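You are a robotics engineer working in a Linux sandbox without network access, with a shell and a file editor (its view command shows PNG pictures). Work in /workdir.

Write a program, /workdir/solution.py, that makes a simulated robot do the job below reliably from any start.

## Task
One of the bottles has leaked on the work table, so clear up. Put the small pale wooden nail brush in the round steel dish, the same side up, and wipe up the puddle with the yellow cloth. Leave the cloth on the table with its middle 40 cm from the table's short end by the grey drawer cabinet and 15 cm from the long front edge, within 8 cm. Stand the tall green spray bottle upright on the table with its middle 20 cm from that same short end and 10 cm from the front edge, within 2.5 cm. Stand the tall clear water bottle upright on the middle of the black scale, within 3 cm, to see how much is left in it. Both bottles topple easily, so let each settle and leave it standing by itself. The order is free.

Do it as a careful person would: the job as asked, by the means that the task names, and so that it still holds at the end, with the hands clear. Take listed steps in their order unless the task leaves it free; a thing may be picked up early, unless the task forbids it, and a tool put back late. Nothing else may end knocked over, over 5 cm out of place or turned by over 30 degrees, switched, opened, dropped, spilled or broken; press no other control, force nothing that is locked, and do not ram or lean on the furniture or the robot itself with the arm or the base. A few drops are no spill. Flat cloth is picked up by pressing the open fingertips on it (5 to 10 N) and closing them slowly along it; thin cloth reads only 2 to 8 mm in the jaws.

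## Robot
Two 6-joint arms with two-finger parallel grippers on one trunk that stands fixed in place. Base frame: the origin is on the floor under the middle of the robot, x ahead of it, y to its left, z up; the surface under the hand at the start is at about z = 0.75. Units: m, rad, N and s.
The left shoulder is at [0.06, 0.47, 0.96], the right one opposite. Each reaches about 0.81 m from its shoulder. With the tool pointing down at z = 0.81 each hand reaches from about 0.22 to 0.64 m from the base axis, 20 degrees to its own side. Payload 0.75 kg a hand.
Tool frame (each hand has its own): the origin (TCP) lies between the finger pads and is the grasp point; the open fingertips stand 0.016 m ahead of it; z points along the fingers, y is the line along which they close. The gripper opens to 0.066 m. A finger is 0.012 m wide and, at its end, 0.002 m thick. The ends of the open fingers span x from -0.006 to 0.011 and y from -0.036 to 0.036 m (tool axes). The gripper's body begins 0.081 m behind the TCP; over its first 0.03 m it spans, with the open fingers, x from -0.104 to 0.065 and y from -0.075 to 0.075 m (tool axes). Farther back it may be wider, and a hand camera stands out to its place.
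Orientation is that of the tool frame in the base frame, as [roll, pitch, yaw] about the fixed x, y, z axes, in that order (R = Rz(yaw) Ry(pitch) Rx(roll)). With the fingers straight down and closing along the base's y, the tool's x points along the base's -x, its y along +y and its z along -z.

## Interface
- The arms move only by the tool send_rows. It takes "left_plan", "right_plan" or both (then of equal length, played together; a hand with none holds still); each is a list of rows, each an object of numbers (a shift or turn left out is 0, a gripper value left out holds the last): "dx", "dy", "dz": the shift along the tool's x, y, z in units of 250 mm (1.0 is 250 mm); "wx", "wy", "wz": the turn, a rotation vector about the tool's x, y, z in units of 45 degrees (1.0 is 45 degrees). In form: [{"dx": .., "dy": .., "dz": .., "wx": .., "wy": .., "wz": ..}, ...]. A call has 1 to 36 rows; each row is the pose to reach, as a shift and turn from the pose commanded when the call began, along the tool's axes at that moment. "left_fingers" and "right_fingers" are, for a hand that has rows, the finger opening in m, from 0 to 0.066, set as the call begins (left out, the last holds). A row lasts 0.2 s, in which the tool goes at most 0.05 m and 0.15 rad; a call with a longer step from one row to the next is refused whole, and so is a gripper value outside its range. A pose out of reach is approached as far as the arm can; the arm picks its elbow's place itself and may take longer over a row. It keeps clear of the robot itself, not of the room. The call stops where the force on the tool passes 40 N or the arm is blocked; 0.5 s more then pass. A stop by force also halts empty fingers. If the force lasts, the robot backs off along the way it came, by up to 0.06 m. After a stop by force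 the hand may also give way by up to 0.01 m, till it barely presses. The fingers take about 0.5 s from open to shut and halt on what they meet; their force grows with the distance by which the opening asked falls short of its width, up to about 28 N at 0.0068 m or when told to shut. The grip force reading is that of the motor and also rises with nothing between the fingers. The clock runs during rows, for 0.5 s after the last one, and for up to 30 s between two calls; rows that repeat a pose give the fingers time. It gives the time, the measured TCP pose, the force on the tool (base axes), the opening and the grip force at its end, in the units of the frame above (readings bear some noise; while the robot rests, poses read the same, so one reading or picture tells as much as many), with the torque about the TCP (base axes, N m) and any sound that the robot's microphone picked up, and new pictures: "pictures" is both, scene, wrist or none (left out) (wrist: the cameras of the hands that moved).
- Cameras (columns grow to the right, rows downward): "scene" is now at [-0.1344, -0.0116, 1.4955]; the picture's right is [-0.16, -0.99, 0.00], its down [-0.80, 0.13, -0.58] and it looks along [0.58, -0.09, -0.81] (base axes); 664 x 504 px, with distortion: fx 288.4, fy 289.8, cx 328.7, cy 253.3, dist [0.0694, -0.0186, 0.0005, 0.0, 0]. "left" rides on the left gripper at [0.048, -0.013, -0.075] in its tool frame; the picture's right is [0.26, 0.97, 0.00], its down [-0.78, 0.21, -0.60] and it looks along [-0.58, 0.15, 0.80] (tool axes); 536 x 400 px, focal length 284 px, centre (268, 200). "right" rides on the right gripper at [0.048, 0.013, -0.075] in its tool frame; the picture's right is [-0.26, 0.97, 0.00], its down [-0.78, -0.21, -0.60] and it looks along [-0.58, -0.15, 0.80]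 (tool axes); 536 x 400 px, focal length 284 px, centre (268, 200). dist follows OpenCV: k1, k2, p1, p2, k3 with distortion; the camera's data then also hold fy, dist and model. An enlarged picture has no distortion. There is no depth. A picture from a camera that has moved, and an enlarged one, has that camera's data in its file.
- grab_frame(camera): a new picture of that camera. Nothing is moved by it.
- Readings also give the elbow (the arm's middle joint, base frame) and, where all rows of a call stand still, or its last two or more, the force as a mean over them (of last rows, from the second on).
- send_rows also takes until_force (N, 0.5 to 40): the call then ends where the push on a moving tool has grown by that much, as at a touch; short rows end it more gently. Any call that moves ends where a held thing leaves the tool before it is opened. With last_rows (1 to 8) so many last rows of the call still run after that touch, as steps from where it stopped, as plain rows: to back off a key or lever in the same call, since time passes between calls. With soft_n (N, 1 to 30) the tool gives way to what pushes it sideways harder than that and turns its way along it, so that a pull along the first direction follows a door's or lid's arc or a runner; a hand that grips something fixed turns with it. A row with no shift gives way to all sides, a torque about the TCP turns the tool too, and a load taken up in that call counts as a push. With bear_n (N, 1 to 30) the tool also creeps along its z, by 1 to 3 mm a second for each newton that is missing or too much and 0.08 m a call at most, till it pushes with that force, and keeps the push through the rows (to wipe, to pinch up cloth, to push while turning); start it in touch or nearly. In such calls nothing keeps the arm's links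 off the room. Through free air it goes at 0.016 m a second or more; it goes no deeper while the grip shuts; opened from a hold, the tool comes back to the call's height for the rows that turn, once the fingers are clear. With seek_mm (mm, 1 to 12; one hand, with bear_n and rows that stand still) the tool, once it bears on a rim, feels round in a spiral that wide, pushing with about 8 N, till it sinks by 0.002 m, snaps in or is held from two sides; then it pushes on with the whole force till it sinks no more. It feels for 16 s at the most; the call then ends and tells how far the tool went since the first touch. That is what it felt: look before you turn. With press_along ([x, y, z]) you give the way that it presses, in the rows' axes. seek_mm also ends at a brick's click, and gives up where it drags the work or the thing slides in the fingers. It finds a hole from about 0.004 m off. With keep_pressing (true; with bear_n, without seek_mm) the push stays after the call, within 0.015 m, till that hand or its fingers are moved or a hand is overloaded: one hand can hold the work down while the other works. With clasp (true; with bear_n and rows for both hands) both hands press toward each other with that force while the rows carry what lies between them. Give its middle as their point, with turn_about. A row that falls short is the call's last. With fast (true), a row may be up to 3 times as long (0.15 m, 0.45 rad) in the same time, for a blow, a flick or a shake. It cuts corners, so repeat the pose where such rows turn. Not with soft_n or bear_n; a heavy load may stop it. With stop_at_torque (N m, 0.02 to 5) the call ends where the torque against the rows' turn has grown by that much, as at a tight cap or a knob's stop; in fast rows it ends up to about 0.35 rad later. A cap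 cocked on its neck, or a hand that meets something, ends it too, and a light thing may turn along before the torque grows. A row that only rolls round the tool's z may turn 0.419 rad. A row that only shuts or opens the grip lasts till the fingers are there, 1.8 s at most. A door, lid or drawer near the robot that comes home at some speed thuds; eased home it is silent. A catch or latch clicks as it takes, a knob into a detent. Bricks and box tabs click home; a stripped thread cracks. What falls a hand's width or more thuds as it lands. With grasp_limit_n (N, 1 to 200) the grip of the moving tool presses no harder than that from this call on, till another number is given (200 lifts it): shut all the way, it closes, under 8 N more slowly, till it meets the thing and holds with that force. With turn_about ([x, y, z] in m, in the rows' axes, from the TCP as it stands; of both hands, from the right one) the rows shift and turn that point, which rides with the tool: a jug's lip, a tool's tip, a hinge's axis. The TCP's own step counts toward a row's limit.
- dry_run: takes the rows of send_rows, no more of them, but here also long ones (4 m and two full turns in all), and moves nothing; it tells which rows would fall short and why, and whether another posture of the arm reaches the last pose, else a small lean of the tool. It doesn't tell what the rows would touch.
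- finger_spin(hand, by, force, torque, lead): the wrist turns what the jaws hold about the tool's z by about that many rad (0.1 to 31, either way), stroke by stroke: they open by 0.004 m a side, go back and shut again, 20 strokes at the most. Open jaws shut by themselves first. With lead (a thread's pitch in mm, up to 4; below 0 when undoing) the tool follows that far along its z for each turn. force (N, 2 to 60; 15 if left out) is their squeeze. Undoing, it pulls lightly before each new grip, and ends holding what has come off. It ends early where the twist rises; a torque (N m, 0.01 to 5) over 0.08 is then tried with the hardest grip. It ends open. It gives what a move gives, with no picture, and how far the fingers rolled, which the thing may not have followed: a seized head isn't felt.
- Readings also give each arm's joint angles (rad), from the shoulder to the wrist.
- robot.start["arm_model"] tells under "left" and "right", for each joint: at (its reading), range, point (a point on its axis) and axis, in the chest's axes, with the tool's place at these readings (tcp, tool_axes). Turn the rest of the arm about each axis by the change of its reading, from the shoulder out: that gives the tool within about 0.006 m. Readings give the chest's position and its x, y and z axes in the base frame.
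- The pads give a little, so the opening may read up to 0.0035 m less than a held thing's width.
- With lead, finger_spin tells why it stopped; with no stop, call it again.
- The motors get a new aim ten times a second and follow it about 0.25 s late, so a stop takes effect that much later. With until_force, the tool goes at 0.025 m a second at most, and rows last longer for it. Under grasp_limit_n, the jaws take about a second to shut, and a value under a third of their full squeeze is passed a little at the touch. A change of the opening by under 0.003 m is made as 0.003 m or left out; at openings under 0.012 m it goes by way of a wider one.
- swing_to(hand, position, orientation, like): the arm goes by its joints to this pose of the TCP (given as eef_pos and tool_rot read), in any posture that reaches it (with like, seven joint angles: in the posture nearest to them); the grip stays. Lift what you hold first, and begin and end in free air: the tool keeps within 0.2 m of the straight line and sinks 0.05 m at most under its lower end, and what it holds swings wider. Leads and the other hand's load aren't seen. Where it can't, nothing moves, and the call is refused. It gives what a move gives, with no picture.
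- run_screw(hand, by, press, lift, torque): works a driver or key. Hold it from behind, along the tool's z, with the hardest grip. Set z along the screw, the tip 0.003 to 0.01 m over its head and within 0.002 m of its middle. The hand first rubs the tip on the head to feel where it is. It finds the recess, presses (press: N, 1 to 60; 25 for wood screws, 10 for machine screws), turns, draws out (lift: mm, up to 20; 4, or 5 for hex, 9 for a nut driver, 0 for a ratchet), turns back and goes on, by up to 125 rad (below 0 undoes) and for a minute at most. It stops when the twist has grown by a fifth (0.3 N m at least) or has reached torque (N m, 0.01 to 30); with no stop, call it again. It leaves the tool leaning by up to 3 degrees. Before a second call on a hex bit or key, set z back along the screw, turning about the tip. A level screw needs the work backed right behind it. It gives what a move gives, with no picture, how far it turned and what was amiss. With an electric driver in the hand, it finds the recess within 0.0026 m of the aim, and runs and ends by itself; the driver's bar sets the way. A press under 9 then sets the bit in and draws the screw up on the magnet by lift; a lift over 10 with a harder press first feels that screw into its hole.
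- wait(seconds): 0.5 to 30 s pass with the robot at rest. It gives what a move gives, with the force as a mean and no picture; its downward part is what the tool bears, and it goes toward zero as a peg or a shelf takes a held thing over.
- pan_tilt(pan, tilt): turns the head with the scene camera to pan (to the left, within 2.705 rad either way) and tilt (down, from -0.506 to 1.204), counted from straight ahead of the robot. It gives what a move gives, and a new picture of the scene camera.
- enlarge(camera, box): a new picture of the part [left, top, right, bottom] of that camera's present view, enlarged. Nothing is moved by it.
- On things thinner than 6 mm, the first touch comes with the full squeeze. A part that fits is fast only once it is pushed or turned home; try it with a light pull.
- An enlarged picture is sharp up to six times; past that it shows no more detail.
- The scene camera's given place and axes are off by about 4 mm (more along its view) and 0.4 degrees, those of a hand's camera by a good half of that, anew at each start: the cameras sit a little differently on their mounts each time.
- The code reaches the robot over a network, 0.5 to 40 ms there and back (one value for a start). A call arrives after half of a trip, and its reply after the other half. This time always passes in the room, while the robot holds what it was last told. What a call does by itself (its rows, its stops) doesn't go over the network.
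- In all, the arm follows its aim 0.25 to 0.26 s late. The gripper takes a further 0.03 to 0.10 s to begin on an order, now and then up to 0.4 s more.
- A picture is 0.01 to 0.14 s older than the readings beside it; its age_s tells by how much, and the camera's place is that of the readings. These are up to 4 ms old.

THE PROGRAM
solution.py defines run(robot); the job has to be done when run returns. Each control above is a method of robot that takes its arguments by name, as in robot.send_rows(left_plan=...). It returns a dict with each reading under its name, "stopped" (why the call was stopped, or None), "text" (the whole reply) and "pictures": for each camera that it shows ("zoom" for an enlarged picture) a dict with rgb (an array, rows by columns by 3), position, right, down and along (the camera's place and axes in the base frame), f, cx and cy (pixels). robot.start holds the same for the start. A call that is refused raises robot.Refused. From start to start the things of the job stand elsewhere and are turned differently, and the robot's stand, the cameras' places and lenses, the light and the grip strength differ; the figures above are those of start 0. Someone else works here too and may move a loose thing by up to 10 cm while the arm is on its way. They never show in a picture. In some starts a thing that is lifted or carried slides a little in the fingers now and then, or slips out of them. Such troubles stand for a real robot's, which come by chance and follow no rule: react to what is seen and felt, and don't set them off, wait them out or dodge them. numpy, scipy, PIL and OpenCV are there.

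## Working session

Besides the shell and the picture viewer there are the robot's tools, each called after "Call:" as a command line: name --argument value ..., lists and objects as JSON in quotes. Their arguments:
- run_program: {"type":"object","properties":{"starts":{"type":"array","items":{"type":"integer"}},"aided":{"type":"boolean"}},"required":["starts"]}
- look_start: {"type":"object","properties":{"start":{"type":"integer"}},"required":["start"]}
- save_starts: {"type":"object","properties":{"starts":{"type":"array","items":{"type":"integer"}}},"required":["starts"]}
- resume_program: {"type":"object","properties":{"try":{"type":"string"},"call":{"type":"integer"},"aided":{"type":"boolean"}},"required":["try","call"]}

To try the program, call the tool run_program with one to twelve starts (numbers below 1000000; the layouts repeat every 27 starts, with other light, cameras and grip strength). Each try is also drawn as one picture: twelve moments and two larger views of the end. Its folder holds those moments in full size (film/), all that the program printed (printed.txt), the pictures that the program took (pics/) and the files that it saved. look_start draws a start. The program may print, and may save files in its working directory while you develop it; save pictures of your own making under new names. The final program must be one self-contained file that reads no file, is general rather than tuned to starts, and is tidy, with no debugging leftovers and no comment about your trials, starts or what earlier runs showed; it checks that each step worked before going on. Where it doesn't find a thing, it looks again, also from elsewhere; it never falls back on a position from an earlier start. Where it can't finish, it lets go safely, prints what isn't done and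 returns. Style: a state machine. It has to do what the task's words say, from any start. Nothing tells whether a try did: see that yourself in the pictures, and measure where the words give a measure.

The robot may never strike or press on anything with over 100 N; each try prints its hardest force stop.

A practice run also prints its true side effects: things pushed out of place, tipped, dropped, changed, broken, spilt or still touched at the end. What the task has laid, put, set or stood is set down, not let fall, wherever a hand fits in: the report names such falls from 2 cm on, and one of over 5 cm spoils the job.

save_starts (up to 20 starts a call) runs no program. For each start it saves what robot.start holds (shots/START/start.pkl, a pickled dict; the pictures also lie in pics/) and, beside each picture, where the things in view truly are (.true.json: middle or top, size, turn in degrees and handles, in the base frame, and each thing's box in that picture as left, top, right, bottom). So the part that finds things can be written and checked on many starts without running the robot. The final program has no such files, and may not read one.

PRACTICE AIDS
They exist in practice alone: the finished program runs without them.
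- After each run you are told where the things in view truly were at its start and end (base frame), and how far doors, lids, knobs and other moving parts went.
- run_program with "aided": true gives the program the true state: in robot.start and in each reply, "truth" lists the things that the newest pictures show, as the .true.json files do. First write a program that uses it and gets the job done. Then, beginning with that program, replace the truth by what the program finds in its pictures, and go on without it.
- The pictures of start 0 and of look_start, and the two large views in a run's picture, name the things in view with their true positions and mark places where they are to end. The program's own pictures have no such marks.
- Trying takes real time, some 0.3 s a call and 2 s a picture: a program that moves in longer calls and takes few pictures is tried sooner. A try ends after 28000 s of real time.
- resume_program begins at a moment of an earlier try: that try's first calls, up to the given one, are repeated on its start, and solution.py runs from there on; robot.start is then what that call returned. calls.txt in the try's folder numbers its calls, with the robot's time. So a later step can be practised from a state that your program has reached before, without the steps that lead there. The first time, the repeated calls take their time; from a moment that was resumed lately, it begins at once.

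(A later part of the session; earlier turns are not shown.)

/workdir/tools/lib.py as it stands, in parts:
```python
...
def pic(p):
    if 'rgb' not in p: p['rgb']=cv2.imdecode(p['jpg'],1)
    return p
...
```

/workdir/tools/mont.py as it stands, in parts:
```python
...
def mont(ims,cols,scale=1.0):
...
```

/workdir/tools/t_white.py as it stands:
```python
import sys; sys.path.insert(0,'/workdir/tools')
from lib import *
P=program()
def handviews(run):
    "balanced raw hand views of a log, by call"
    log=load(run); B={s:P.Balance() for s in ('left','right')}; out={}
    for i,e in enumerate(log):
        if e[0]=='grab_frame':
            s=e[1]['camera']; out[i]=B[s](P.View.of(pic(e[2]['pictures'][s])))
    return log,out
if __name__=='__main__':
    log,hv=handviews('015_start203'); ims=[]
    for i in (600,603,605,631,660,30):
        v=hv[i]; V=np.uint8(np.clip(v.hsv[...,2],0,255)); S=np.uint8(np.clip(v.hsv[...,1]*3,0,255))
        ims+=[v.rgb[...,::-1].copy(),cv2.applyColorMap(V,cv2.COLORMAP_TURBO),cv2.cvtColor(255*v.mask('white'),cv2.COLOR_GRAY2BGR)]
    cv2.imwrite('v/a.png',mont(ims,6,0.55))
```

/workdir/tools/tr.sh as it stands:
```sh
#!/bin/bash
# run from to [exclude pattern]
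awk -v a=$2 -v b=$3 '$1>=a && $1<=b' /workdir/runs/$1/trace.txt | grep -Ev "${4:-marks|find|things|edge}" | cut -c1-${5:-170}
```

Call:
run_program --starts '[203,322,313,312,30,358,319,310]' --aided true

```text
start 203: the program ran to its end; ended at 367 s after 376 calls; force stops 0; side effects: none; picture: runs/019_start203/film.png
truly, at the start (base frame, m): soot brush middle [0.462, 0.277, 0.767], turned -154.0 degrees; dish top [0.629, 0.429, 0.764], turned 59.0 degrees; yellow wiping cloth middle [0.648, 0.228, 0.751], its own corners [[0.559, 0.321, 0.751], [0.554, 0.144, 0.752], [0.731, 0.137, 0.751], [0.737, 0.314, 0.751]], 100% lying open; work table front strip top [0.4, -0.04, 0.75], turned -90.0 degrees; surface cleaner middle [0.421, 0.011, 0.862], turned 0.0 degrees; water bottle middle [0.44, -0.08, 0.856], turned -90.0 degrees; kitchen scale pan top [0.428, -0.24, 0.768], turned -90.0 degrees; lid middle [0.44, -0.08, 0.96], turned -90.0 degrees; surface cleaner trigger middle [0.39, 0.011, 0.93], turned to -0.0 degrees (shut 0.0, open 20.0); kitchen scale middle [0.41, -0.24, 0.759], turned -90.0 degrees; kitchen scale tare button middle [0.324, -0.295, 0.769], slid to -0.0 (shut 0.0, open 0.002); steel tag middle [0.577, -0.067, 0.755], turned -99.0 degrees; aluminium block middle [0.572, 0.025, 0.76], turned -101.0 degrees; steel tag middle [0.577, -0.133, 0.755], turned -84.0 degrees; steel tag middle [0.577, -0.199, 0.755], turned -73.0 degrees; brass disc middle [0.627, -0.057, 0.755], turned -90.0 degrees
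truly, at the end (base frame, m): soot brush middle [0.621, 0.431, 0.781], turned -155.0 degrees; dish top [0.629, 0.429, 0.764], turned 59.0 degrees; yellow wiping cloth middle [0.419, 0.127, 0.76], its own corners [[0.4, 0.124, 0.761], [0.409, 0.126, 0.756], [0.405, 0.096, 0.751], [0.407, 0.15, 0.751]], 27% lying open; work table front strip top [0.4, -0.04, 0.75], turned -90.0 degrees; surface cleaner middle [0.371, 0.32, 0.862], turned -1.0 degrees; water bottle middle [0.43, -0.239, 0.874], turned -91.0 degrees; kitchen scale pan top [0.428, -0.24, 0.768], turned -90.0 degrees; surface cleaner trigger middle [0.341, 0.32, 0.93], turned to -0.0 degrees (shut 0.0, open 20.0); lid middle [0.43, -0.239, 0.978], turned -91.0 degrees; tray side clamp middle [0.44, -0.635, 0.976], slid to 0.0 (shut 0.0, open 0.064); kitchen scale tare button middle [0.324, -0.295, 0.769], slid to -0.0 (shut 0.0, open 0.002); kitchen scale middle [0.41, -0.24, 0.759], turned -90.0 degrees
truly, parts that move: surface cleaner trigger turns from 0 (shut) to 20 (open) degrees: -0 at the start, -0 to -0 on the way, -0 at the end; kitchen scale tare button slides from 0 (shut) to 2 (open) mm: -0 at the start, -0 to -0 on the way, -0 at the end; laptop tray turns from 0 (shut) to 40 (open) degrees: -0 at the start, -0 to -0 on the way, -0 at the end; tray side clamp slides from 0 (shut) to 64 (open) mm: 0 at the start, 0 to 0 on the way, 0 at the end; bath start button slides from 0 (shut) to 2 (open) mm: -0 at the start, -0 to -0 on the way, -0 at the end; bath lid turns from 0 (shut) to 100 (open) degrees: -0 at the start, -0 to -0 on the way, -0 at the end
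173 carry: the spray bottle has slid in the fingers
278 pinch: the cloth is no longer where it was
294 pinch: the cloth is no longer where it was
310 pinch: the cloth is no longer where it was
327 pinch: the cloth is no longer where it was
376 The job is done.

start 322: the program ran to its end; ended at 380 s after 376 calls; force stops 0; side effects: none; picture: runs/019_start322/film.png
truly, at the start (base frame, m): soot brush middle [0.357, 0.288, 0.767], turned 175.0 degrees; dish top [0.578, 0.386, 0.764], turned -65.0 degrees; yellow wiping cloth middle [0.598, 0.178, 0.751], its own corners [[0.509, 0.271, 0.751], [0.504, 0.094, 0.752], [0.681, 0.087, 0.751], [0.687, 0.264, 0.751]], 100% lying open; work table front strip top [0.35, -0.09, 0.75], turned -90.0 degrees; surface cleaner middle [0.418, -0.013, 0.862], turned 0.0 degrees; water bottle middle [0.39, -0.13, 0.856], turned -90.0 degrees; kitchen scale pan top [0.378, -0.29, 0.768], turned -90.0 degrees; surface cleaner trigger middle [0.388, -0.013, 0.93], turned to -0.0 degrees (shut 0.0, open 20.0); lid middle [0.39, -0.13, 0.96], turned -90.0 degrees; aluminium block middle [0.522, -0.025, 0.76], turned -101.0 degrees; aluminium block middle [0.534, 0.043, 0.76], turned -63.0 degrees; steel tag middle [0.527, -0.117, 0.755], turned -99.0 degrees; steel tag middle [0.527, -0.183, 0.755], turned -84.0 degrees; brass disc middle [0.577, -0.107, 0.755], turned -90.0 degrees; kitchen scale middle [0.36, -0.29, 0.759], turned -90.0 degrees; tray of blanks middle [0.575, -0.185, 0.757], turned -90.0 degrees
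truly, at the end (base frame, m): soot brush middle [0.583, 0.386, 0.781], turned -167.0 degrees; dish top [0.578, 0.386, 0.764], turned -65.0 degrees; yellow wiping cloth middle [0.362, 0.059, 0.76], its own corners [[0.356, 0.059, 0.751], [0.296, 0.081, 0.751], [0.438, 0.085, 0.751], [0.339, 0.064, 0.758]], 27% lying open; work table front strip top [0.35, -0.09, 0.75], turned -90.0 degrees; surface cleaner middle [0.318, 0.272, 0.862], turned 104.0 degrees; water bottle middle [0.39, -0.13, 0.856], turned -90.0 degrees; kitchen scale pan top [0.378, -0.29, 0.768], turned -90.0 degrees; surface cleaner trigger middle [0.325, 0.242, 0.93], turned to -0.0 degrees (shut 0.0, open 20.0); tray side clamp middle [0.39, -0.685, 0.976], slid to 0.0 (shut 0.0, open 0.064); lid middle [0.39, -0.13, 0.96], turned -90.0 degrees; kitchen scale tare button middle [0.274, -0.345, 0.769], slid to -0.0 (shut 0.0, open 0.002); kitchen scale middle [0.36, -0.29, 0.759], turned -90.0 degrees; steel parts dish middle [0.578, 0.386, 0.771], turned -65.0 degrees
truly, parts that move: surface cleaner trigger turns from 0 (shut) to 20 (open) degrees: -0 at the start, -0 to -0 on the way, -0 at the end; tray side clamp slides from 0 (shut) to 64 (open) mm: 0 at the start, 0 to 0 on the way, 0 at the end; kitchen scale tare button slides from 0 (shut) to 2 (open) mm: -0 at the start, -0 to -0 on the way, -0 at the end; bath start button slides from 0 (shut) to 2 (open) mm: -0 at the start, -0 to -0 on the way, -0 at the end; bath lid turns from 0 (shut) to 100 (open) degrees: -0 at the start, -0 to -0 on the way, -0 at the end
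17 approach: the water bottle is no longer where it was
32 approach: the water bottle is no longer where it was
47 approach: the water bottle is no longer where it was
62 approach: the water bottle is no longer where it was
77 approach: the water bottle is no longer where it was
92 approach: the water bottle is no longer where it was
107 approach: the water bottle is no longer where it was
376 Not done: the water bottle is not in its place.

start 313: the program ran to its end; ended at 433 s after 425 calls; force stops 1, the hardest at 40 N; side effects: none; picture: runs/019_start313/film.png
truly, at the start (base frame, m): soot brush middle [0.445, 0.137, 0.767], turned 104.0 degrees; dish top [0.48, 0.31, 0.764], turned -100.0 degrees; yellow wiping cloth middle [0.598, 0.128, 0.751], its own corners [[0.509, 0.221, 0.751], [0.504, 0.044, 0.752], [0.681, 0.037, 0.751], [0.687, 0.214, 0.751]], 100% lying open; surface cleaner middle [0.286, -0.139, 0.862], turned 0.0 degrees; water bottle middle [0.39, -0.18, 0.856], turned -90.0 degrees; kitchen scale pan top [0.378, -0.34, 0.768], turned -90.0 degrees; lid middle [0.39, -0.18, 0.96], turned -90.0 degrees; surface cleaner trigger middle [0.255, -0.139, 0.93], turned to -0.0 degrees (shut 0.0, open 20.0); aluminium block middle [0.522, -0.075, 0.76], turned -101.0 degrees; steel tag middle [0.527, -0.167, 0.755], turned -99.0 degrees; kitchen scale middle [0.36, -0.34, 0.759], turned -90.0 degrees; steel tag middle [0.527, -0.233, 0.755], turned -84.0 degrees; aluminium block middle [0.534, -0.007, 0.76], turned -63.0 degrees; brass disc middle [0.577, -0.157, 0.755], turned -90.0 degrees; steel parts dish middle [0.48, 0.31, 0.771], turned -100.0 degrees; kitchen scale tare button middle [0.274, -0.395, 0.769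], slid to -0.0 (shut 0.0, open 0.002)
truly, at the end (base frame, m): soot brush middle [0.472, 0.309, 0.781], turned 156.0 degrees; dish top [0.48, 0.31, 0.764], turned -100.0 degrees; yellow wiping cloth middle [0.351, 0.013, 0.762], its own corners [[0.346, 0.025, 0.756], [0.334, 0.044, 0.762], [0.403, -0.035, 0.752], [0.35, 0.036, 0.752]], 26% lying open; work table front strip top [0.35, -0.14, 0.75], turned -90.0 degrees; surface cleaner middle [0.316, 0.224, 0.862], turned 99.0 degrees; water bottle middle [0.376, -0.338, 0.874], turned -91.0 degrees; kitchen scale pan top [0.378, -0.34, 0.768], turned -90.0 degrees; lid middle [0.376, -0.338, 0.978], turned -91.0 degrees; surface cleaner trigger middle [0.32, 0.194, 0.93], turned to -0.0 degrees (shut 0.0, open 20.0); tray side clamp middle [0.391, -0.735, 0.976], slid to 0.0 (shut 0.0, open 0.064); kitchen scale tare button middle [0.274, -0.395, 0.769], slid to -0.0 (shut 0.0, open 0.002); kitchen scale middle [0.36, -0.34, 0.759], turned -90.0 degrees; steel parts dish middle [0.48, 0.31, 0.771], turned -100.0 degrees; steel tag middle [0.527, -0.299, 0.755], turned -73.0 degrees
truly, parts that move: surface cleaner trigger turns from 0 (shut) to 20 (open) degrees: -0 at the start, -0 to -0 on the way, -0 at the end; kitchen scale tare button slides from 0 (shut) to 2 (open) mm: -0 at the start, -0 to -0 on the way, -0 at the end; tray side clamp slides from 0 (shut) to 64 (open) mm: 0 at the start, 0 to 0 on the way, 0 at the end; bath start button slides from 0 (shut) to 2 (open) mm: -0 at the start, -0 to -0 on the way, -0 at the end; bath lid turns from 0 (shut) to 100 (open) degrees: -0 at the start, -0 to -0 on the way, -0 at the end
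201 carry: the right arm was stopped: stopped in row 3 (right hand): the force on the tool passed its limit at 40 N (the readings are from after the stop); the commanded pose is now the measured one
425 The job is done.

start 312: the program ran to its end; ended at 350 s after 372 calls; force stops 0; side effects: none; picture: runs/019_start312/film.png
truly, at the start (base frame, m): soot brush middle [0.414, 0.188, 0.767], turned 39.0 degrees; dish top [0.625, 0.382, 0.764], turned -121.0 degrees; yellow wiping cloth middle [0.648, 0.178, 0.751], its own corners [[0.559, 0.271, 0.751], [0.554, 0.094, 0.752], [0.731, 0.087, 0.751], [0.737, 0.264, 0.751]], 100% lying open; work table front strip top [0.4, -0.09, 0.75], turned -90.0 degrees; surface cleaner middle [0.436, -0.046, 0.862], turned 0.0 degrees; water bottle middle [0.44, -0.13, 0.856], turned -90.0 degrees; kitchen scale pan top [0.428, -0.29, 0.768], turned -90.0 degrees; surface cleaner trigger middle [0.405, -0.046, 0.93], turned to -0.0 degrees (shut 0.0, open 20.0); lid middle [0.44, -0.13, 0.96], turned -90.0 degrees; kitchen scale middle [0.41, -0.29, 0.759], turned -90.0 degrees; steel parts dish middle [0.625, 0.382, 0.771], turned -121.0 degrees; aluminium block middle [0.572, -0.025, 0.76], turned -101.0 degrees; kitchen scale tare button middle [0.324, -0.345, 0.769], slid to -0.0 (shut 0.0, open 0.002); steel tag middle [0.577, -0.117, 0.755], turned -99.0 degrees; steel tag middle [0.577, -0.183, 0.755], turned -84.0 degrees; aluminium block middle [0.584, 0.043, 0.76], turned -63.0 degrees
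truly, at the end (base frame, m): soot brush middle [0.631, 0.39, 0.781], turned 22.0 degrees; dish top [0.625, 0.383, 0.764], turned -121.0 degrees; yellow wiping cloth middle [0.443, 0.099, 0.761], its own corners [[0.406, 0.157, 0.756], [0.426, 0.1, 0.754], [0.497, 0.036, 0.76], [0.385, 0.106, 0.751]], 26% lying open; work table front strip top [0.4, -0.09, 0.75], turned -90.0 degrees; surface cleaner middle [0.375, 0.268, 0.862], turned 102.0 degrees; water bottle middle [0.421, -0.3, 0.874], turned -90.0 degrees; kitchen scale pan top [0.428, -0.29, 0.768], turned -90.0 degrees; lid middle [0.421, -0.3, 0.978], turned -90.0 degrees; surface cleaner trigger middle [0.381, 0.238, 0.93], turned to -0.0 degrees (shut 0.0, open 20.0); tray side clamp middle [0.441, -0.685, 0.976], slid to 0.0 (shut 0.0, open 0.064); kitchen scale tare button middle [0.324, -0.345, 0.769], slid to -0.0 (shut 0.0, open 0.002); kitchen scale middle [0.41, -0.29, 0.759], turned -90.0 degrees
truly, parts that move: surface cleaner trigger turns from 0 (shut) to 20 (open) degrees: -0 at the start, -0 to -0 on the way, -0 at the end; kitchen scale tare button slides from 0 (shut) to 2 (open) mm: -0 at the start, -0 to -0 on the way, -0 at the end; tray side clamp slides from 0 (shut) to 64 (open) mm: 0 at the start, 0 to 0 on the way, 0 at the end; bath start button slides from 0 (shut) to 2 (open) mm: -0 at the start, -0 to -0 on the way, -0 at the end; bath lid turns from 0 (shut) to 100 (open) degrees: -0 at the start, -0 to -0 on the way, -0 at the end
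199 carry: the spray bottle has slid in the fingers
372 The job is done.

start 30: the program ran to its end; ended at 335 s after 355 calls; force stops 0; side effects: none; picture: runs/019_start30/film.png
truly, at the start (base frame, m): soot brush middle [0.425, 0.109, 0.767], turned 48.0 degrees; dish top [0.64, 0.318, 0.764], turned 3.0 degrees; yellow wiping cloth middle [0.598, 0.128, 0.751], its own corners [[0.509, 0.221, 0.751], [0.504, 0.044, 0.752], [0.681, 0.037, 0.751], [0.687, 0.214, 0.751]], 100% lying open; work table front strip top [0.35, -0.14, 0.75], turned -90.0 degrees; surface cleaner middle [0.28, -0.148, 0.862], turned 0.0 degrees; water bottle middle [0.39, -0.18, 0.856], turned -90.0 degrees; kitchen scale pan top [0.378, -0.34, 0.768], turned -90.0 degrees; lid middle [0.39, -0.18, 0.96], turned -90.0 degrees; surface cleaner trigger middle [0.25, -0.148, 0.93], turned to -0.0 degrees (shut 0.0, open 20.0); aluminium block middle [0.522, -0.075, 0.76], turned -101.0 degrees; steel tag middle [0.527, -0.167, 0.755], turned -99.0 degrees; aluminium block middle [0.534, -0.007, 0.76], turned -63.0 degrees; kitchen scale middle [0.36, -0.34, 0.759], turned -90.0 degrees; steel tag middle [0.527, -0.233, 0.755], turned -84.0 degrees; brass disc middle [0.577, -0.157, 0.755], turned -90.0 degrees; steel tag middle [0.527, -0.299, 0.755], turned -73.0 degrees
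truly, at the end (base frame, m): soot brush middle [0.645, 0.309, 0.781], turned -1.0 degrees; dish top [0.64, 0.318, 0.764], turned 3.0 degrees; yellow wiping cloth middle [0.373, 0.03, 0.759], its own corners [[0.364, 0.111, 0.751], [0.332, 0.015, 0.754], [0.379, -0.036, 0.751], [0.376, 0.049, 0.752]], 36% lying open; work table front strip top [0.35, -0.14, 0.75], turned -90.0 degrees; surface cleaner middle [0.323, 0.222, 0.862], turned 101.0 degrees; water bottle middle [0.369, -0.344, 0.874], turned -90.0 degrees; lid middle [0.369, -0.344, 0.978], turned -90.0 degrees; surface cleaner trigger middle [0.329, 0.192, 0.93], turned to -0.0 degrees (shut 0.0, open 20.0); tray side clamp middle [0.39, -0.735, 0.976], slid to 0.0 (shut 0.0, open 0.064); kitchen scale tare button middle [0.274, -0.395, 0.769], slid to -0.0 (shut 0.0, open 0.002); kitchen scale middle [0.36, -0.34, 0.759], turned -90.0 degrees; steel tag middle [0.527, -0.299, 0.755], turned -73.0 degrees
truly, parts that move: surface cleaner trigger turns from 0 (shut) to 20 (open) degrees: -0 at the start, -0 to -0 on the way, -0 at the end; kitchen scale tare button slides from 0 (shut) to 2 (open) mm: -0 at the start, -0 to -0 on the way, -0 at the end; tray side clamp slides from 0 (shut) to 64 (open) mm: 0 at the start, 0 to 0 on the way, 0 at the end; bath start button slides from 0 (shut) to 2 (open) mm: -0 at the start, -0 to -0 on the way, -0 at the end; bath lid turns from 0 (shut) to 100 (open) degrees: -0 at the start, -0 to -0 on the way, -0 at the end
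80 approach: the brush is no longer where it was
355 The job is done.

start 358: the program ran to its end; ended at 258 s after 280 calls; force stops 0; side effects: none; picture: runs/019_start358/film.png
truly, at the start (base frame, m): soot brush middle [0.346, 0.21, 0.767], turned 85.0 degrees; dish top [0.568, 0.386, 0.764], turned -79.0 degrees; yellow wiping cloth middle [0.598, 0.178, 0.751], its own corners [[0.509, 0.271, 0.751], [0.504, 0.094, 0.752], [0.681, 0.087, 0.751], [0.687, 0.264, 0.751]], 100% lying open; work table front strip top [0.35, -0.09, 0.75], turned -90.0 degrees; surface cleaner middle [0.402, 0.033, 0.862], turned 0.0 degrees; water bottle middle [0.39, -0.13, 0.856], turned -90.0 degrees; kitchen scale pan top [0.378, -0.29, 0.768], turned -90.0 degrees; lid middle [0.39, -0.13, 0.96], turned -90.0 degrees; surface cleaner trigger middle [0.371, 0.033, 0.93], turned to -0.0 degrees (shut 0.0, open 20.0); aluminium block middle [0.522, -0.025, 0.76], turned -101.0 degrees; steel parts dish middle [0.568, 0.386, 0.771], turned -79.0 degrees; kitchen scale middle [0.36, -0.29, 0.759], turned -90.0 degrees; steel tag middle [0.527, -0.117, 0.755], turned -99.0 degrees; aluminium block middle [0.534, 0.043, 0.76], turned -63.0 degrees; steel tag middle [0.527, -0.183, 0.755], turned -84.0 degrees; kitchen scale tare button middle [0.274, -0.345, 0.769], slid to -0.0 (shut 0.0, open 0.002)
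truly, at the end (base frame, m): soot brush middle [0.553, 0.385, 0.781], turned 120.0 degrees; dish top [0.568, 0.386, 0.764], turned -79.0 degrees; yellow wiping cloth middle [0.359, 0.074, 0.761], its own corners [[0.37, 0.025, 0.751], [0.371, 0.076, 0.753], [0.396, 0.111, 0.752], [0.303, 0.106, 0.751]], 28% lying open; work table front strip top [0.35, -0.09, 0.75], turned -90.0 degrees; surface cleaner middle [0.326, 0.266, 0.862], turned -1.0 degrees; water bottle middle [0.367, -0.296, 0.874], turned -90.0 degrees; lid middle [0.367, -0.296, 0.978], turned -90.0 degrees; surface cleaner trigger middle [0.295, 0.266, 0.93], turned to -0.0 degrees (shut 0.0, open 20.0); tray side clamp middle [0.39, -0.685, 0.976], slid to 0.0 (shut 0.0, open 0.064); kitchen scale tare button middle [0.274, -0.345, 0.769], slid to -0.0 (shut 0.0, open 0.002); kitchen scale middle [0.36, -0.29, 0.759], turned -90.0 degrees; steel parts dish middle [0.568, 0.386, 0.771], turned -79.0 degrees
truly, parts that move: surface cleaner trigger turns from 0 (shut) to 20 (open) degrees: -0 at the start, -0 to -0 on the way, -0 at the end; kitchen scale tare button slides from 0 (shut) to 2 (open) mm: -0 at the start, -0 to -0 on the way, -0 at the end; tray side clamp slides from 0 (shut) to 64 (open) mm: 0 at the start, 0 to 0 on the way, 0 at the end; bath start button slides from 0 (shut) to 2 (open) mm: -0 at the start, -0 to -0 on the way, -0 at the end; bath lid turns from 0 (shut) to 100 (open) degrees: -0 at the start, -0 to -0 on the way, -0 at the end
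280 The job is done.

start 319: the program ran to its end; ended at 259 s after 269 calls; force stops 0; side effects: none; picture: runs/019_start319/film.png
truly, at the start (base frame, m): soot brush middle [0.299, 0.185, 0.767], turned 116.0 degrees; dish top [0.532, 0.394, 0.764], turned -154.0 degrees; yellow wiping cloth middle [0.548, 0.178, 0.751], its own corners [[0.459, 0.271, 0.751], [0.454, 0.094, 0.752], [0.631, 0.087, 0.751], [0.637, 0.264, 0.751]], 100% lying open; work table front strip top [0.3, -0.09, 0.75], turned -90.0 degrees; surface cleaner middle [0.381, 0.091, 0.862], turned 0.0 degrees; water bottle middle [0.34, -0.13, 0.856], turned -90.0 degrees; kitchen scale pan top [0.328, -0.29, 0.768], turned -90.0 degrees; lid middle [0.34, -0.13, 0.96], turned -90.0 degrees; surface cleaner trigger middle [0.35, 0.091, 0.93], turned to -0.0 degrees (shut 0.0, open 20.0); aluminium block middle [0.472, -0.025, 0.76], turned -101.0 degrees; steel tag middle [0.477, -0.117, 0.755], turned -99.0 degrees; steel parts dish middle [0.532, 0.394, 0.771], turned -154.0 degrees; steel tag middle [0.477, -0.183, 0.755], turned -84.0 degrees; aluminium block middle [0.484, 0.043, 0.76], turned -63.0 degrees; brass disc middle [0.527, -0.107, 0.755], turned -90.0 degrees; kitchen scale middle [0.31, -0.29, 0.759], turned -90.0 degrees
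truly, at the end (base frame, m): soot brush middle [0.53, 0.393, 0.781], turned 133.0 degrees; dish top [0.532, 0.394, 0.764], turned -154.0 degrees; yellow wiping cloth middle [0.307, 0.063, 0.76], its own corners [[0.252, 0.044, 0.753], [0.306, 0.011, 0.757], [0.355, 0.05, 0.752], [0.283, 0.092, 0.751]], 39% lying open; work table front strip top [0.3, -0.09, 0.75], turned -90.0 degrees; surface cleaner middle [0.28, 0.273, 0.862], turned 1.0 degrees; water bottle middle [0.322, -0.288, 0.874], turned -90.0 degrees; lid middle [0.322, -0.288, 0.978], turned -90.0 degrees; surface cleaner trigger middle [0.249, 0.272, 0.93], turned to -0.0 degrees (shut 0.0, open 20.0); tray side clamp middle [0.34, -0.685, 0.976], slid to 0.0 (shut 0.0, open 0.064); kitchen scale tare button middle [0.224, -0.345, 0.769], slid to -0.0 (shut 0.0, open 0.002); kitchen scale middle [0.31, -0.29, 0.759], turned -90.0 degrees; steel parts dish middle [0.532, 0.394, 0.771], turned -154.0 degrees; laptop middle [0.57, -0.475, 0.759], turned -90.0 degrees; steel tag middle [0.477, -0.249, 0.755], turned -73.0 degrees
truly, parts that move: surface cleaner trigger turns from 0 (shut) to 20 (open) degrees: -0 at the start, -0 to -0 on the way, -0 at the end; kitchen scale tare button slides from 0 (shut) to 2 (open) mm: -0 at the start, -0 to -0 on the way, -0 at the end; tray side clamp slides from 0 (shut) to 64 (open) mm: 0 at the start, 0 to 0 on the way, 0 at the end; bath start button slides from 0 (shut) to 2 (open) mm: -0 at the start, -0 to -0 on the way, -0 at the end; bath lid turns from 0 (shut) to 100 (open) degrees: -0 at the start, -0 to -0 on the way, -0 at the end
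269 The job is done.

start 310: the program ran to its end; ended at 436 s after 416 calls; force stops 0; side effects: none; picture: runs/019_start310/film.png
truly, at the start (base frame, m): soot brush middle [0.493, 0.151, 0.767], turned 132.0 degrees; dish top [0.545, 0.401, 0.764], turned -89.0 degrees; yellow wiping cloth middle [0.648, 0.228, 0.751], its own corners [[0.559, 0.321, 0.751], [0.554, 0.144, 0.752], [0.731, 0.137, 0.751], [0.737, 0.314, 0.751]], 100% lying open; work table front strip top [0.4, -0.04, 0.75], turned -90.0 degrees; surface cleaner middle [0.481, 0.041, 0.862], turned 0.0 degrees; water bottle middle [0.44, -0.08, 0.856], turned -90.0 degrees; kitchen scale pan top [0.428, -0.24, 0.768], turned -90.0 degrees; lid middle [0.44, -0.08, 0.96], turned -90.0 degrees; surface cleaner trigger middle [0.45, 0.041, 0.93], turned to -0.0 degrees (shut 0.0, open 20.0); kitchen scale middle [0.41, -0.24, 0.759], turned -90.0 degrees; steel parts dish middle [0.545, 0.401, 0.771], turned -89.0 degrees; kitchen scale tare button middle [0.324, -0.295, 0.769], slid to -0.0 (shut 0.0, open 0.002); steel tag middle [0.577, -0.067, 0.755], turned -99.0 degrees; steel tag middle [0.577, -0.133, 0.755], turned -84.0 degrees; aluminium block middle [0.572, 0.025, 0.76], turned -101.0 degrees; steel tag middle [0.577, -0.199, 0.755], turned -73.0 degrees
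truly, at the end (base frame, m): soot brush middle [0.546, 0.412, 0.781], turned 134.0 degrees; dish top [0.545, 0.401, 0.764], turned -89.0 degrees; yellow wiping cloth middle [0.402, 0.123, 0.761], its own corners [[0.423, 0.163, 0.751], [0.383, 0.126, 0.754], [0.402, 0.164, 0.754], [0.441, 0.1, 0.751]], 23% lying open; work table front strip top [0.4, -0.04, 0.75], turned -90.0 degrees; surface cleaner middle [0.376, 0.325, 0.862], turned 0.0 degrees; water bottle middle [0.422, -0.247, 0.874], turned -89.0 degrees; kitchen scale pan top [0.428, -0.24, 0.768], turned -90.0 degrees; surface cleaner trigger middle [0.346, 0.325, 0.93], turned to -0.0 degrees (shut 0.0, open 20.0); lid middle [0.422, -0.247, 0.978], turned -89.0 degrees; tray side clamp middle [0.44, -0.635, 0.976], slid to 0.0 (shut 0.0, open 0.064); kitchen scale tare button middle [0.324, -0.295, 0.769], slid to -0.0 (shut 0.0, open 0.002); kitchen scale middle [0.41, -0.24, 0.759], turned -90.0 degrees; steel parts dish middle [0.545, 0.401, 0.771], turned -89.0 degrees; laptop tray middle [0.482, -0.838, 0.985], turned to -0.0 degrees (shut 0.0, open 40.0)
truly, parts that move: surface cleaner trigger turns from 0 (shut) to 20 (open) degrees: -0 at the start, -0 to -0 on the way, -0 at the end; kitchen scale tare button slides from 0 (shut) to 2 (open) mm: -0 at the start, -0 to -0 on the way, -0 at the end; laptop tray turns from 0 (shut) to 40 (open) degrees: -0 at the start, -0 to -0 on the way, -0 at the end; tray side clamp slides from 0 (shut) to 64 (open) mm: 0 at the start, 0 to 0 on the way, 0 at the end; bath start button slides from 0 (shut) to 2 (open) mm: -0 at the start, -0 to -0 on the way, -0 at the end; bath lid turns from 0 (shut) to 100 (open) degrees: -0 at the start, -0 to -0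 on the way, -0 at the end
183 approach: the brush is no longer where it was
198 approach: the brush is no longer where it was
213 approach: the brush is no longer where it was
228 approach: the brush is no longer where it was
243 approach: the brush is no longer where it was
258 approach: the brush is no longer where it was
416 The job is done.
```

```bash
cd /workdir; tools/tr.sh 019_start322 0 34 "marks|edge|TRUTH|state" 260; echo; tools/tr.sh 019_start310 165 200 "marks|edge|TRUTH|state|find" 260; echo; tools/tr.sh 019_start203 262 295 "marks|edge|TRUTH|state|find|things" 200
```

```text
1 at right [ 0.3349 -0.0572  1.0513] [0.8815 2.174  1.3   ] 0.066
2 at left [0.3295 0.4391 1.1209] [-0.5 -0.9  0.9] 0.066
3 at right [ 0.3275 -0.444   1.1239] [-2.5 -4.   3.9] 0.066
7 gains [1.3398 1.0411 0.8806] 8457
7 find water bottle 0.848
7 find scale 0.913
7 find water bottle 0.848
7 find spray bottle 0.781
7 find dish 0.581
7 find brush 0.924
8 at left [0.4208 0.1403 1.0401] [ 0.8  0.3 -9.9] 0.066
9 gains [1.1897 1.1692 1.0727] 4227
9 look left True [ 2.9714 -1.3922 -0.102 ] [3.1352 5.6817 4.3342]
9 table Table(corner=array([0.235 , 0.4786, 0.75  ]), inward=-0.008726646259971549)
9 things {'scale': (array([ 0.3636, -0.2864,  0.75  ]), -0.24455886384173942), 'water bottle': (array([ 0.3959, -0.1285,  0.75  ]), 0.0), 'spray bottle': (array([ 0.4252, -0.0107,  0.75  ]), 2.5011901879715834), 'dish': (array([0.596, 0.392, 0.75 ]), 0.0), 'br
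9 move water bottle right [ 0.3959 -0.1285  0.955 ] 0.524 0.000 [ 0.3756 -0.2865  0.973 ] 0.524 2 0.007
10 at left [0.3279 0.4398 1.1216] [-2.1336 -0.1883  1.6342] 0.066
11 at right [ 0.3812 -0.1387  1.042 ] [ 2.6704 -0.1957 -8.    ] 0.066
12 gains [0.9892 0.8539 0.8806] 4024
12 look right True [ 1.5862 -0.3346 -1.2936] [ 1.7045 -7.457   2.6395]
15 gains [1.3269 1.027  0.8676] 8334
15 find dish 0.590
15 find dish 0.379
15 uncovered 0
16 at right [ 0.3796 -0.1362  1.013 ] [ 1.0965  2.2824 -6.9605] 0.066
17 gains [1.0395 0.8889 0.9365] 3783
17 look right True [ 1.5739 -0.363  -1.4909] [ 2.1905 -7.0687  1.8031]
17 refit 0.000 [0. 0. 0.] 0.000
17 PRINT approach: the water bottle is no longer where it was
18 at right [ 0.3798 -0.1358  1.0126] [ 0.0985 -0.203   0.4   ] 0.066
19 at right [ 0.3809 -0.1345  1.0128] [1.1005 1.3011 0.2   ] 0.066
20 at right [ 0.3813 -0.1347  1.056 ] [ 0.0655 -0.42   -1.7983] 0.066
21 at right [ 0.3642 -0.1458  1.078 ] [ 0.2018 -1.6896  0.2025] 0.066
22 at right [ 0.3276 -0.4409  1.1209] [-2.3862 -0.9134  0.9031] 0.066
25 gains [1.3143 1.0133 0.8551] 8433
25 find water bottle 0.853
25 find scale 0.914
25 find water bottle 0.853
25 find spray bottle 0.780
25 find dish 0.587
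25 find brush 0.924
25 things {'scale': (array([ 0.3634, -0.2865,  0.75  ]), -0.13781785892405013), 'water bottle': (array([ 0.3954, -0.1284,  0.75  ]), 0.0), 'spray bottle': (array([ 0.425 , -0.0108,  0.75  ]), 2.412845951911658), 'dish': (array([0.596, 0.392, 0.75 ]), 0.0), 'br
25 move water bottle right [ 0.3954 -0.1284  0.955 ] 0.524 0.000 [ 0.3754 -0.2865  0.973 ] 0.524 2 0.007
26 at right [ 0.38   -0.1394  1.0428] [ 1.8737 -1.0112 -7.1969] 0.066
27 gains [1.0615 0.9268 0.9833] 3952
27 look right True [ 1.4224 -0.2935 -1.3366] [ 1.707  -6.5395  2.2936]
30 gains [1.3143 1.0133 0.8551] 8311
30 find dish 0.586
30 find dish 0.363
30 uncovered 0
31 at right [ 0.3768 -0.1376  1.0163] [-1.3216  0.8383 -3.7064] 0.066
32 gains [1.0781 0.9325 0.9916] 3850
32 look right True [ 1.4612 -0.1919 -1.4439] [ 2.5175 -6.9616  2.5851]
32 refit 0.002 [-5.1246 -7.1654  0.    ] 0.000
32 PRINT approach: the water bottle is no longer where it was
33 at right [ 0.3777 -0.1372  1.017 ] [0.1    0.0999 0.4   ] 0.066
34 at right [ 0.378  -0.1366  1.0184] [0.3012 0.6028 1.4   ] 0.066

165 at left [0.3803 0.3367 0.9707] [0.5239 2.3883 5.6648] 0.024
166 at left [0.3806 0.3364 0.964 ] [ 0.3039 -0.2991 -6.7   ] 0.024
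167 at left [0.3808 0.3365 0.9614] [ 0.1957  0.099  -2.6   ] 0.024
168 at left [0.3811 0.3362 0.9613] [ 0.3039 -0.2991 -0.1   ] 0.024
168 down [1.3273 1.8891 4.2648]
169 at left [0.3827 0.3352 0.963 ] [ 1.6067 -0.9984  1.7   ] 0.034
170 at left [0.3857 0.3328 0.9681] [ 3.0243 -2.3944  5.1   ] 0.066
171 at left [0.3648 0.3321 1.016 ] [ 3.6682 -1.1562 10.2359] 0.066
172 at left [0.3116 0.3322 1.0599] [-0.5711 -1.3945  9.8648] 0.066
173 at left [0.3352 0.441  1.1227] [5.2058 0.9595 2.6648] 0.066
176 gains [0.8961 0.9048 0.9672] 11585
176 things {'scale': (array([ 0.4097, -0.2324,  0.75  ]), 0.17709000807560626), 'dish': (array([0.546, 0.414, 0.75 ]), 0.0), 'brush': (array([0.4953, 0.163 , 0.75  ]), 133.61022629662213), 'water bottle': (array([ 0.4233, -0.2422,  0.768 ]), 0.0), 'spray bottl
176 move brush left [0.4953 0.163  0.775 ] -0.810 0.000 [0.546 0.414 0.789] -0.810 3 0.052
177 at left [0.4694 0.1888 1.0452] [ 6.0031 -2.0953 -4.8352] 0.056
178 gains [0.7886 0.717  1.1569] 4267
178 look left True [-0.7598 -0.3429  4.6659] [-4.2697  4.7689  3.8749]
181 gains [0.899  0.9102 0.9752] 11515
181 uncovered 0
182 at left [0.4777 0.1742 0.8284] [ -3.7565  -3.3469 -11.6251] 0.056
183 gains [0.7897 0.7204 1.1683] 2332
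183 look left False [-0.7598 -0.3429  4.6659] [-4.2697  4.7689  3.8749]
183 refit 0.000 [0. 0. 0.] 0.000
183 PRINT approach: the brush is no longer where it was
184 at left [0.4775 0.1746 0.8271] [-0.2026  0.3997 -1.3   ] 0.056
185 at left [0.478  0.1751 0.8268] [ 0.4914  0.4991 -0.3   ] 0.056
186 at left [0.4773 0.1774 0.855 ] [ -1.7695   3.1056 -16.7805] 0.056
187 at left [0.4594 0.1932 1.0478] [-1.3383  1.0617 -2.2251] 0.056
188 at left [0.3278 0.4427 1.1275] [-2.1708  2.7439  7.4749] 0.056
191 gains [0.8961 0.9157 0.9833] 11617
191 things {'scale': (array([ 0.4097, -0.2324,  0.75  ]), 0.2523739127191939), 'dish': (array([0.546, 0.414, 0.75 ]), 0.0), 'brush': (array([0.4447, 0.2054, 0.75  ]), 133.47576826020537), 'water bottle': (array([ 0.4234, -0.242 ,  0.768 ]), 0.0), 'spray bottle
191 move brush left [0.4447 0.2054 0.775 ] -0.812 0.000 [0.546 0.414 0.789] -0.812 3 0.053
192 at left [0.4351 0.2208 1.0461] [ 4.1852  0.9079 -3.9251] 0.056
193 gains [0.7908 0.7238 1.1569] 5421
193 look left True [-0.7567 -0.1525  4.8248] [-4.3646  4.075   4.4636]
196 gains [0.899  0.9157 0.9833] 11563
196 uncovered 0
197 at left [0.431  0.2176 0.8381] [ 0.0721 -2.3004 -1.9364] 0.056
198 gains [0.792  0.7415 1.1569] 3353
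198 look left True [-0.8943 -0.2474  5.204 ] [-5.5804  5.6192  2.5277]
198 refit 0.000 [0. 0. 0.] 0.000
198 PRINT approach: the brush is no longer where it was
199 at left [0.4306 0.2197 0.834 ] [-0.2985  0.1003 -2.1   ] 0.056
200 at left [0.4304 0.2203 0.8316] [-0.2065  0.5988 -2.4   ] 0.056

262 at left [0.3641 0.308  1.0088] [ 1.3396 -0.8533  7.1077] 0.066
263 at left [0.3158 0.3092 1.057 ] [-1.7738  0.3415  7.0151] 0.066
264 at left [0.3306 0.4418 1.1256] [0.5569 1.7888 5.6151] 0.066
267 gains [1.4227 1.1515 0.9833] 10083
267 move cloth left [0.604 0.232 0.768] 0.088 0.300 [0.3367 0.1143 0.768 ] -0.785 2 0.000
268 at left [0.4986 0.2224 1.048 ] [ 1.44   -0.2353 -1.9849] 0.066
269 gains [1.0147 0.9744 1.18  ] 970
269 look left True [-0.0762 -0.6098  0.3915] [ -1.1608 -10.2896   0.9574]
272 gains [1.4227 1.1515 0.9833] 10100
272 uncovered 0
273 at left [0.57   0.2257 0.829 ] [ 5.0281 -2.8422 -1.1394] 0.066
274 at left [0.6061 0.2301 0.7712] [ 2.0545 -1.9424 -8.8426] 0.066
275 at left [0.6041 0.2319 0.7697] [  0.0694  -0.0507 -10.3426] 0.066
276 at left [0.6036 0.2331 0.7762] [-0.4166  1.1415 -3.8426] 0.066
277 at left [0.6044 0.2329 0.7794] [ 0.3852  0.9405 -0.6426] 0.066
278 gains [1.0147 0.9744 1.18  ] 91
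278 look left False [-0.0762 -0.6098  0.3915] [ -1.1608 -10.2896   0.9574]
278 under 0.100
278 PRINT pinch: the cloth is no longer where it was
279 at left [0.6045 0.2317 0.7812] [ 0.0837 -1.191   1.8   ] 0.066
280 at left [0.605  0.2318 0.7818] [0.5043 0.0976 0.6   ] 0.066
281 at left [0.5922 0.2317 0.8249] [0.6329 1.0284 0.1613] 0.066
282 at left [0.4995 0.2221 1.0546] [-1.7605 -0.617   4.5574] 0.066
283 at left [0.3258 0.4421 1.1258] [-4.2336  2.1088  5.7574] 0.066
286 gains [1.4301 1.1515 0.9833] 10040
286 move cloth left [0.602 0.234 0.768] 0.089 0.300 [0.3367 0.1143 0.768 ] -0.785 2 0.000
287 at left [0.4915 0.2238 1.0501] [-3.7268 -0.6156  0.0574] 0.066
288 gains [1.0147 0.9744 1.18  ] 1064
288 look left True [ 0.0272 -0.6001  0.3786] [ -0.5584 -10.9871   1.2224]
291 gains [1.4375 1.1515 0.9833] 10057
291 uncovered 0
292 at left [0.5638 0.2287 0.8302] [ 0.8962 -1.7707  0.1255] 0.066
293 at left [0.6043 0.2329 0.7792] [ 2.2842 -1.1393 -0.7776] 0.066
294 gains [1.0147 0.9744 1.18  ] 93
294 look left False [ 0.0272 -0.6001  0.3786] [ -0.5584 -10.9871   1.2224]
294 under 0.000
294 PRINT pinch: the cloth is no longer where it was
295 at left [0.6082 0.2311 0.7791] [ 3.8971 -1.7986 -0.1   ] 0.066
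```

```bash
cd /workdir && cat > tools/t_bal.py <<'EOF'
import sys; sys.path.insert(0,'/workdir/tools')
from t_white import *
ims=[]
for a in sys.argv[1:]:
    r,i=a.split(':'); i=int(i); log,hv=handviews(r); raw=pic(next(iter(log[i][2]['pictures'].values())))['rgb']
    for im in (raw,hv[i].rgb):
        im=im[...,::-1].copy(); cv2.putText(im,a[9:],(5,390),0,0.8,(255,255,0),2); ims.append(im)
cv2.imwrite('v/a.png',mont(ims,4,0.8))
EOF
python tools/t_bal.py 019_start322:17 019_start310:198 019_start203:278 019_start30:80 019_start358:17 019_start319:17
```

```text
Traceback (most recent call last):
  File "/workdir/tools/t_bal.py", line 5, in <module>
    r,i=a.split(':'); i=int(i); log,hv=handviews(r); raw=pic(next(iter(log[i][2]['pictures'].values())))['rgb']
                                                             ~~~~^^^^^^^^^^^^^^^^^^^^^^^^^^^^^^^^^^^^^^
StopIteration
```

View /workdir/v/a.png

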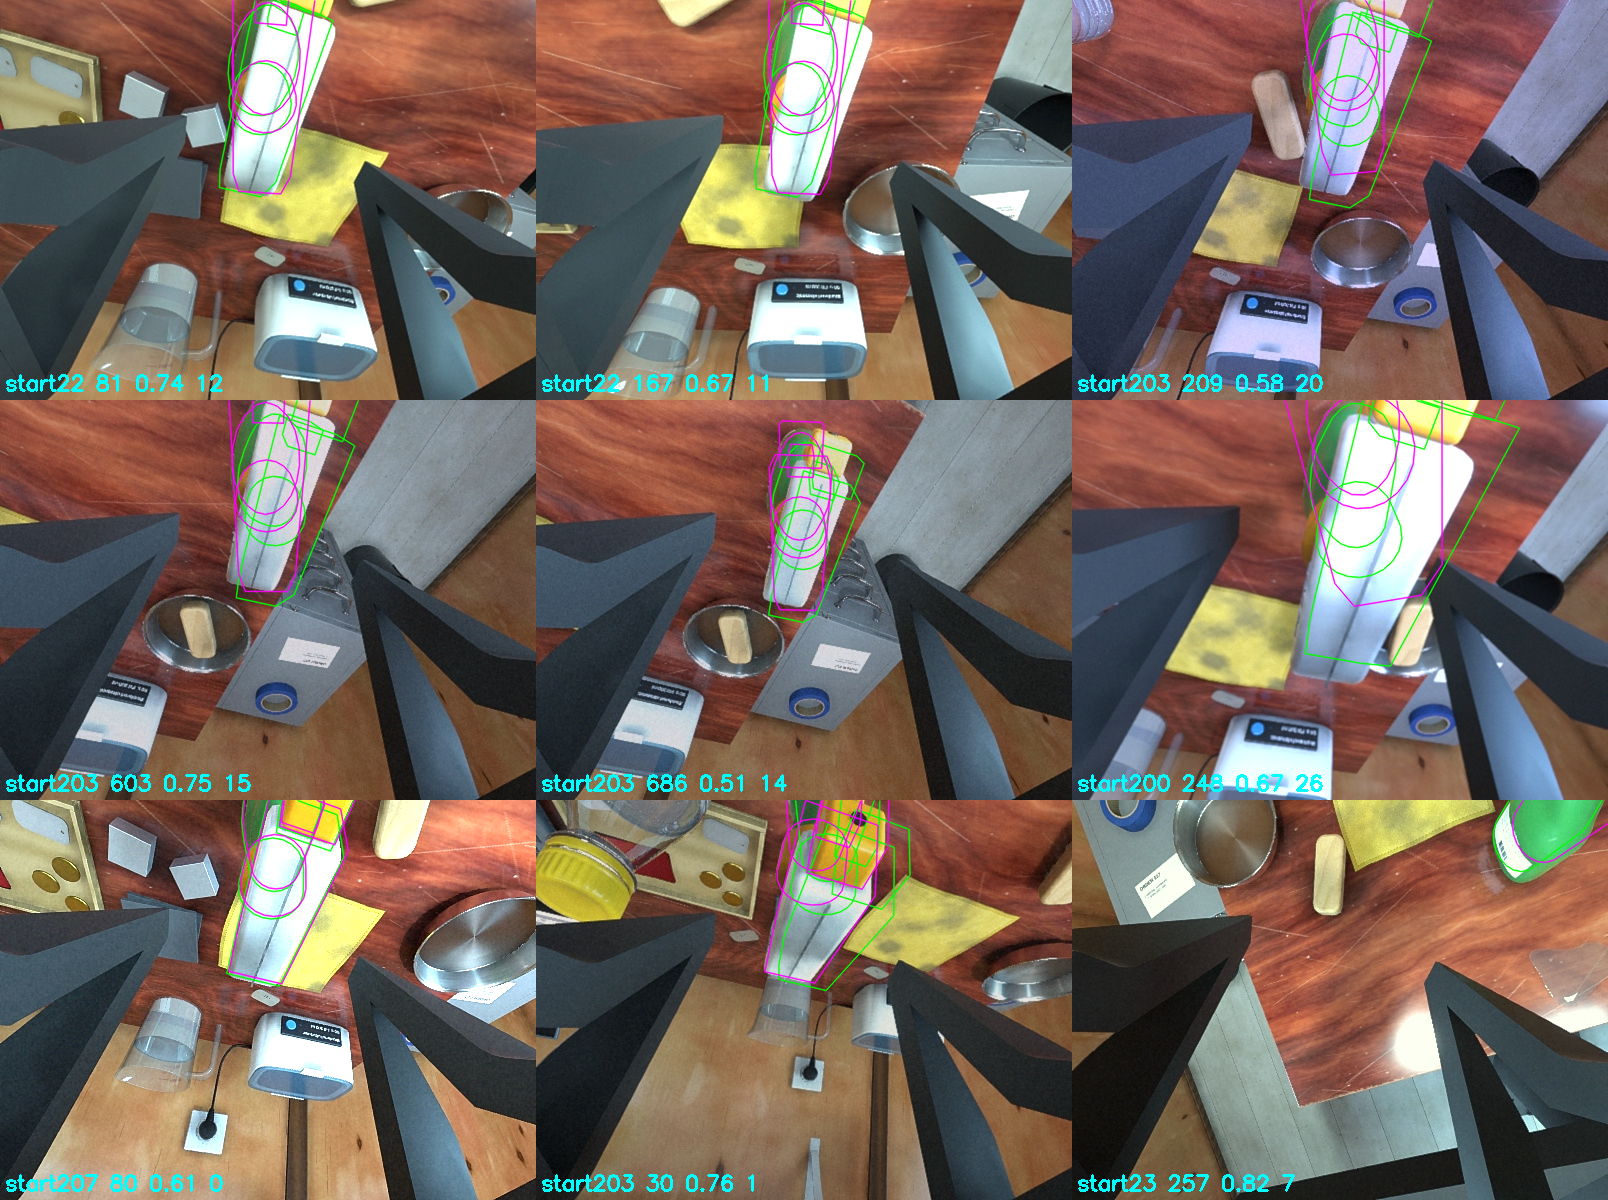

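```bash
cd /workdir && sed -i 's/log,hv=handviews(r); raw/log,hv=handviews(r); i=min(k for k in hv if k>=i); raw/' tools/t_bal.py && python tools/t_bal.py 019_start322:17 019_start310:198 019_start203:278 019_start30:80 019_start358:17 019_start319:17
```

```text
(no output)
```

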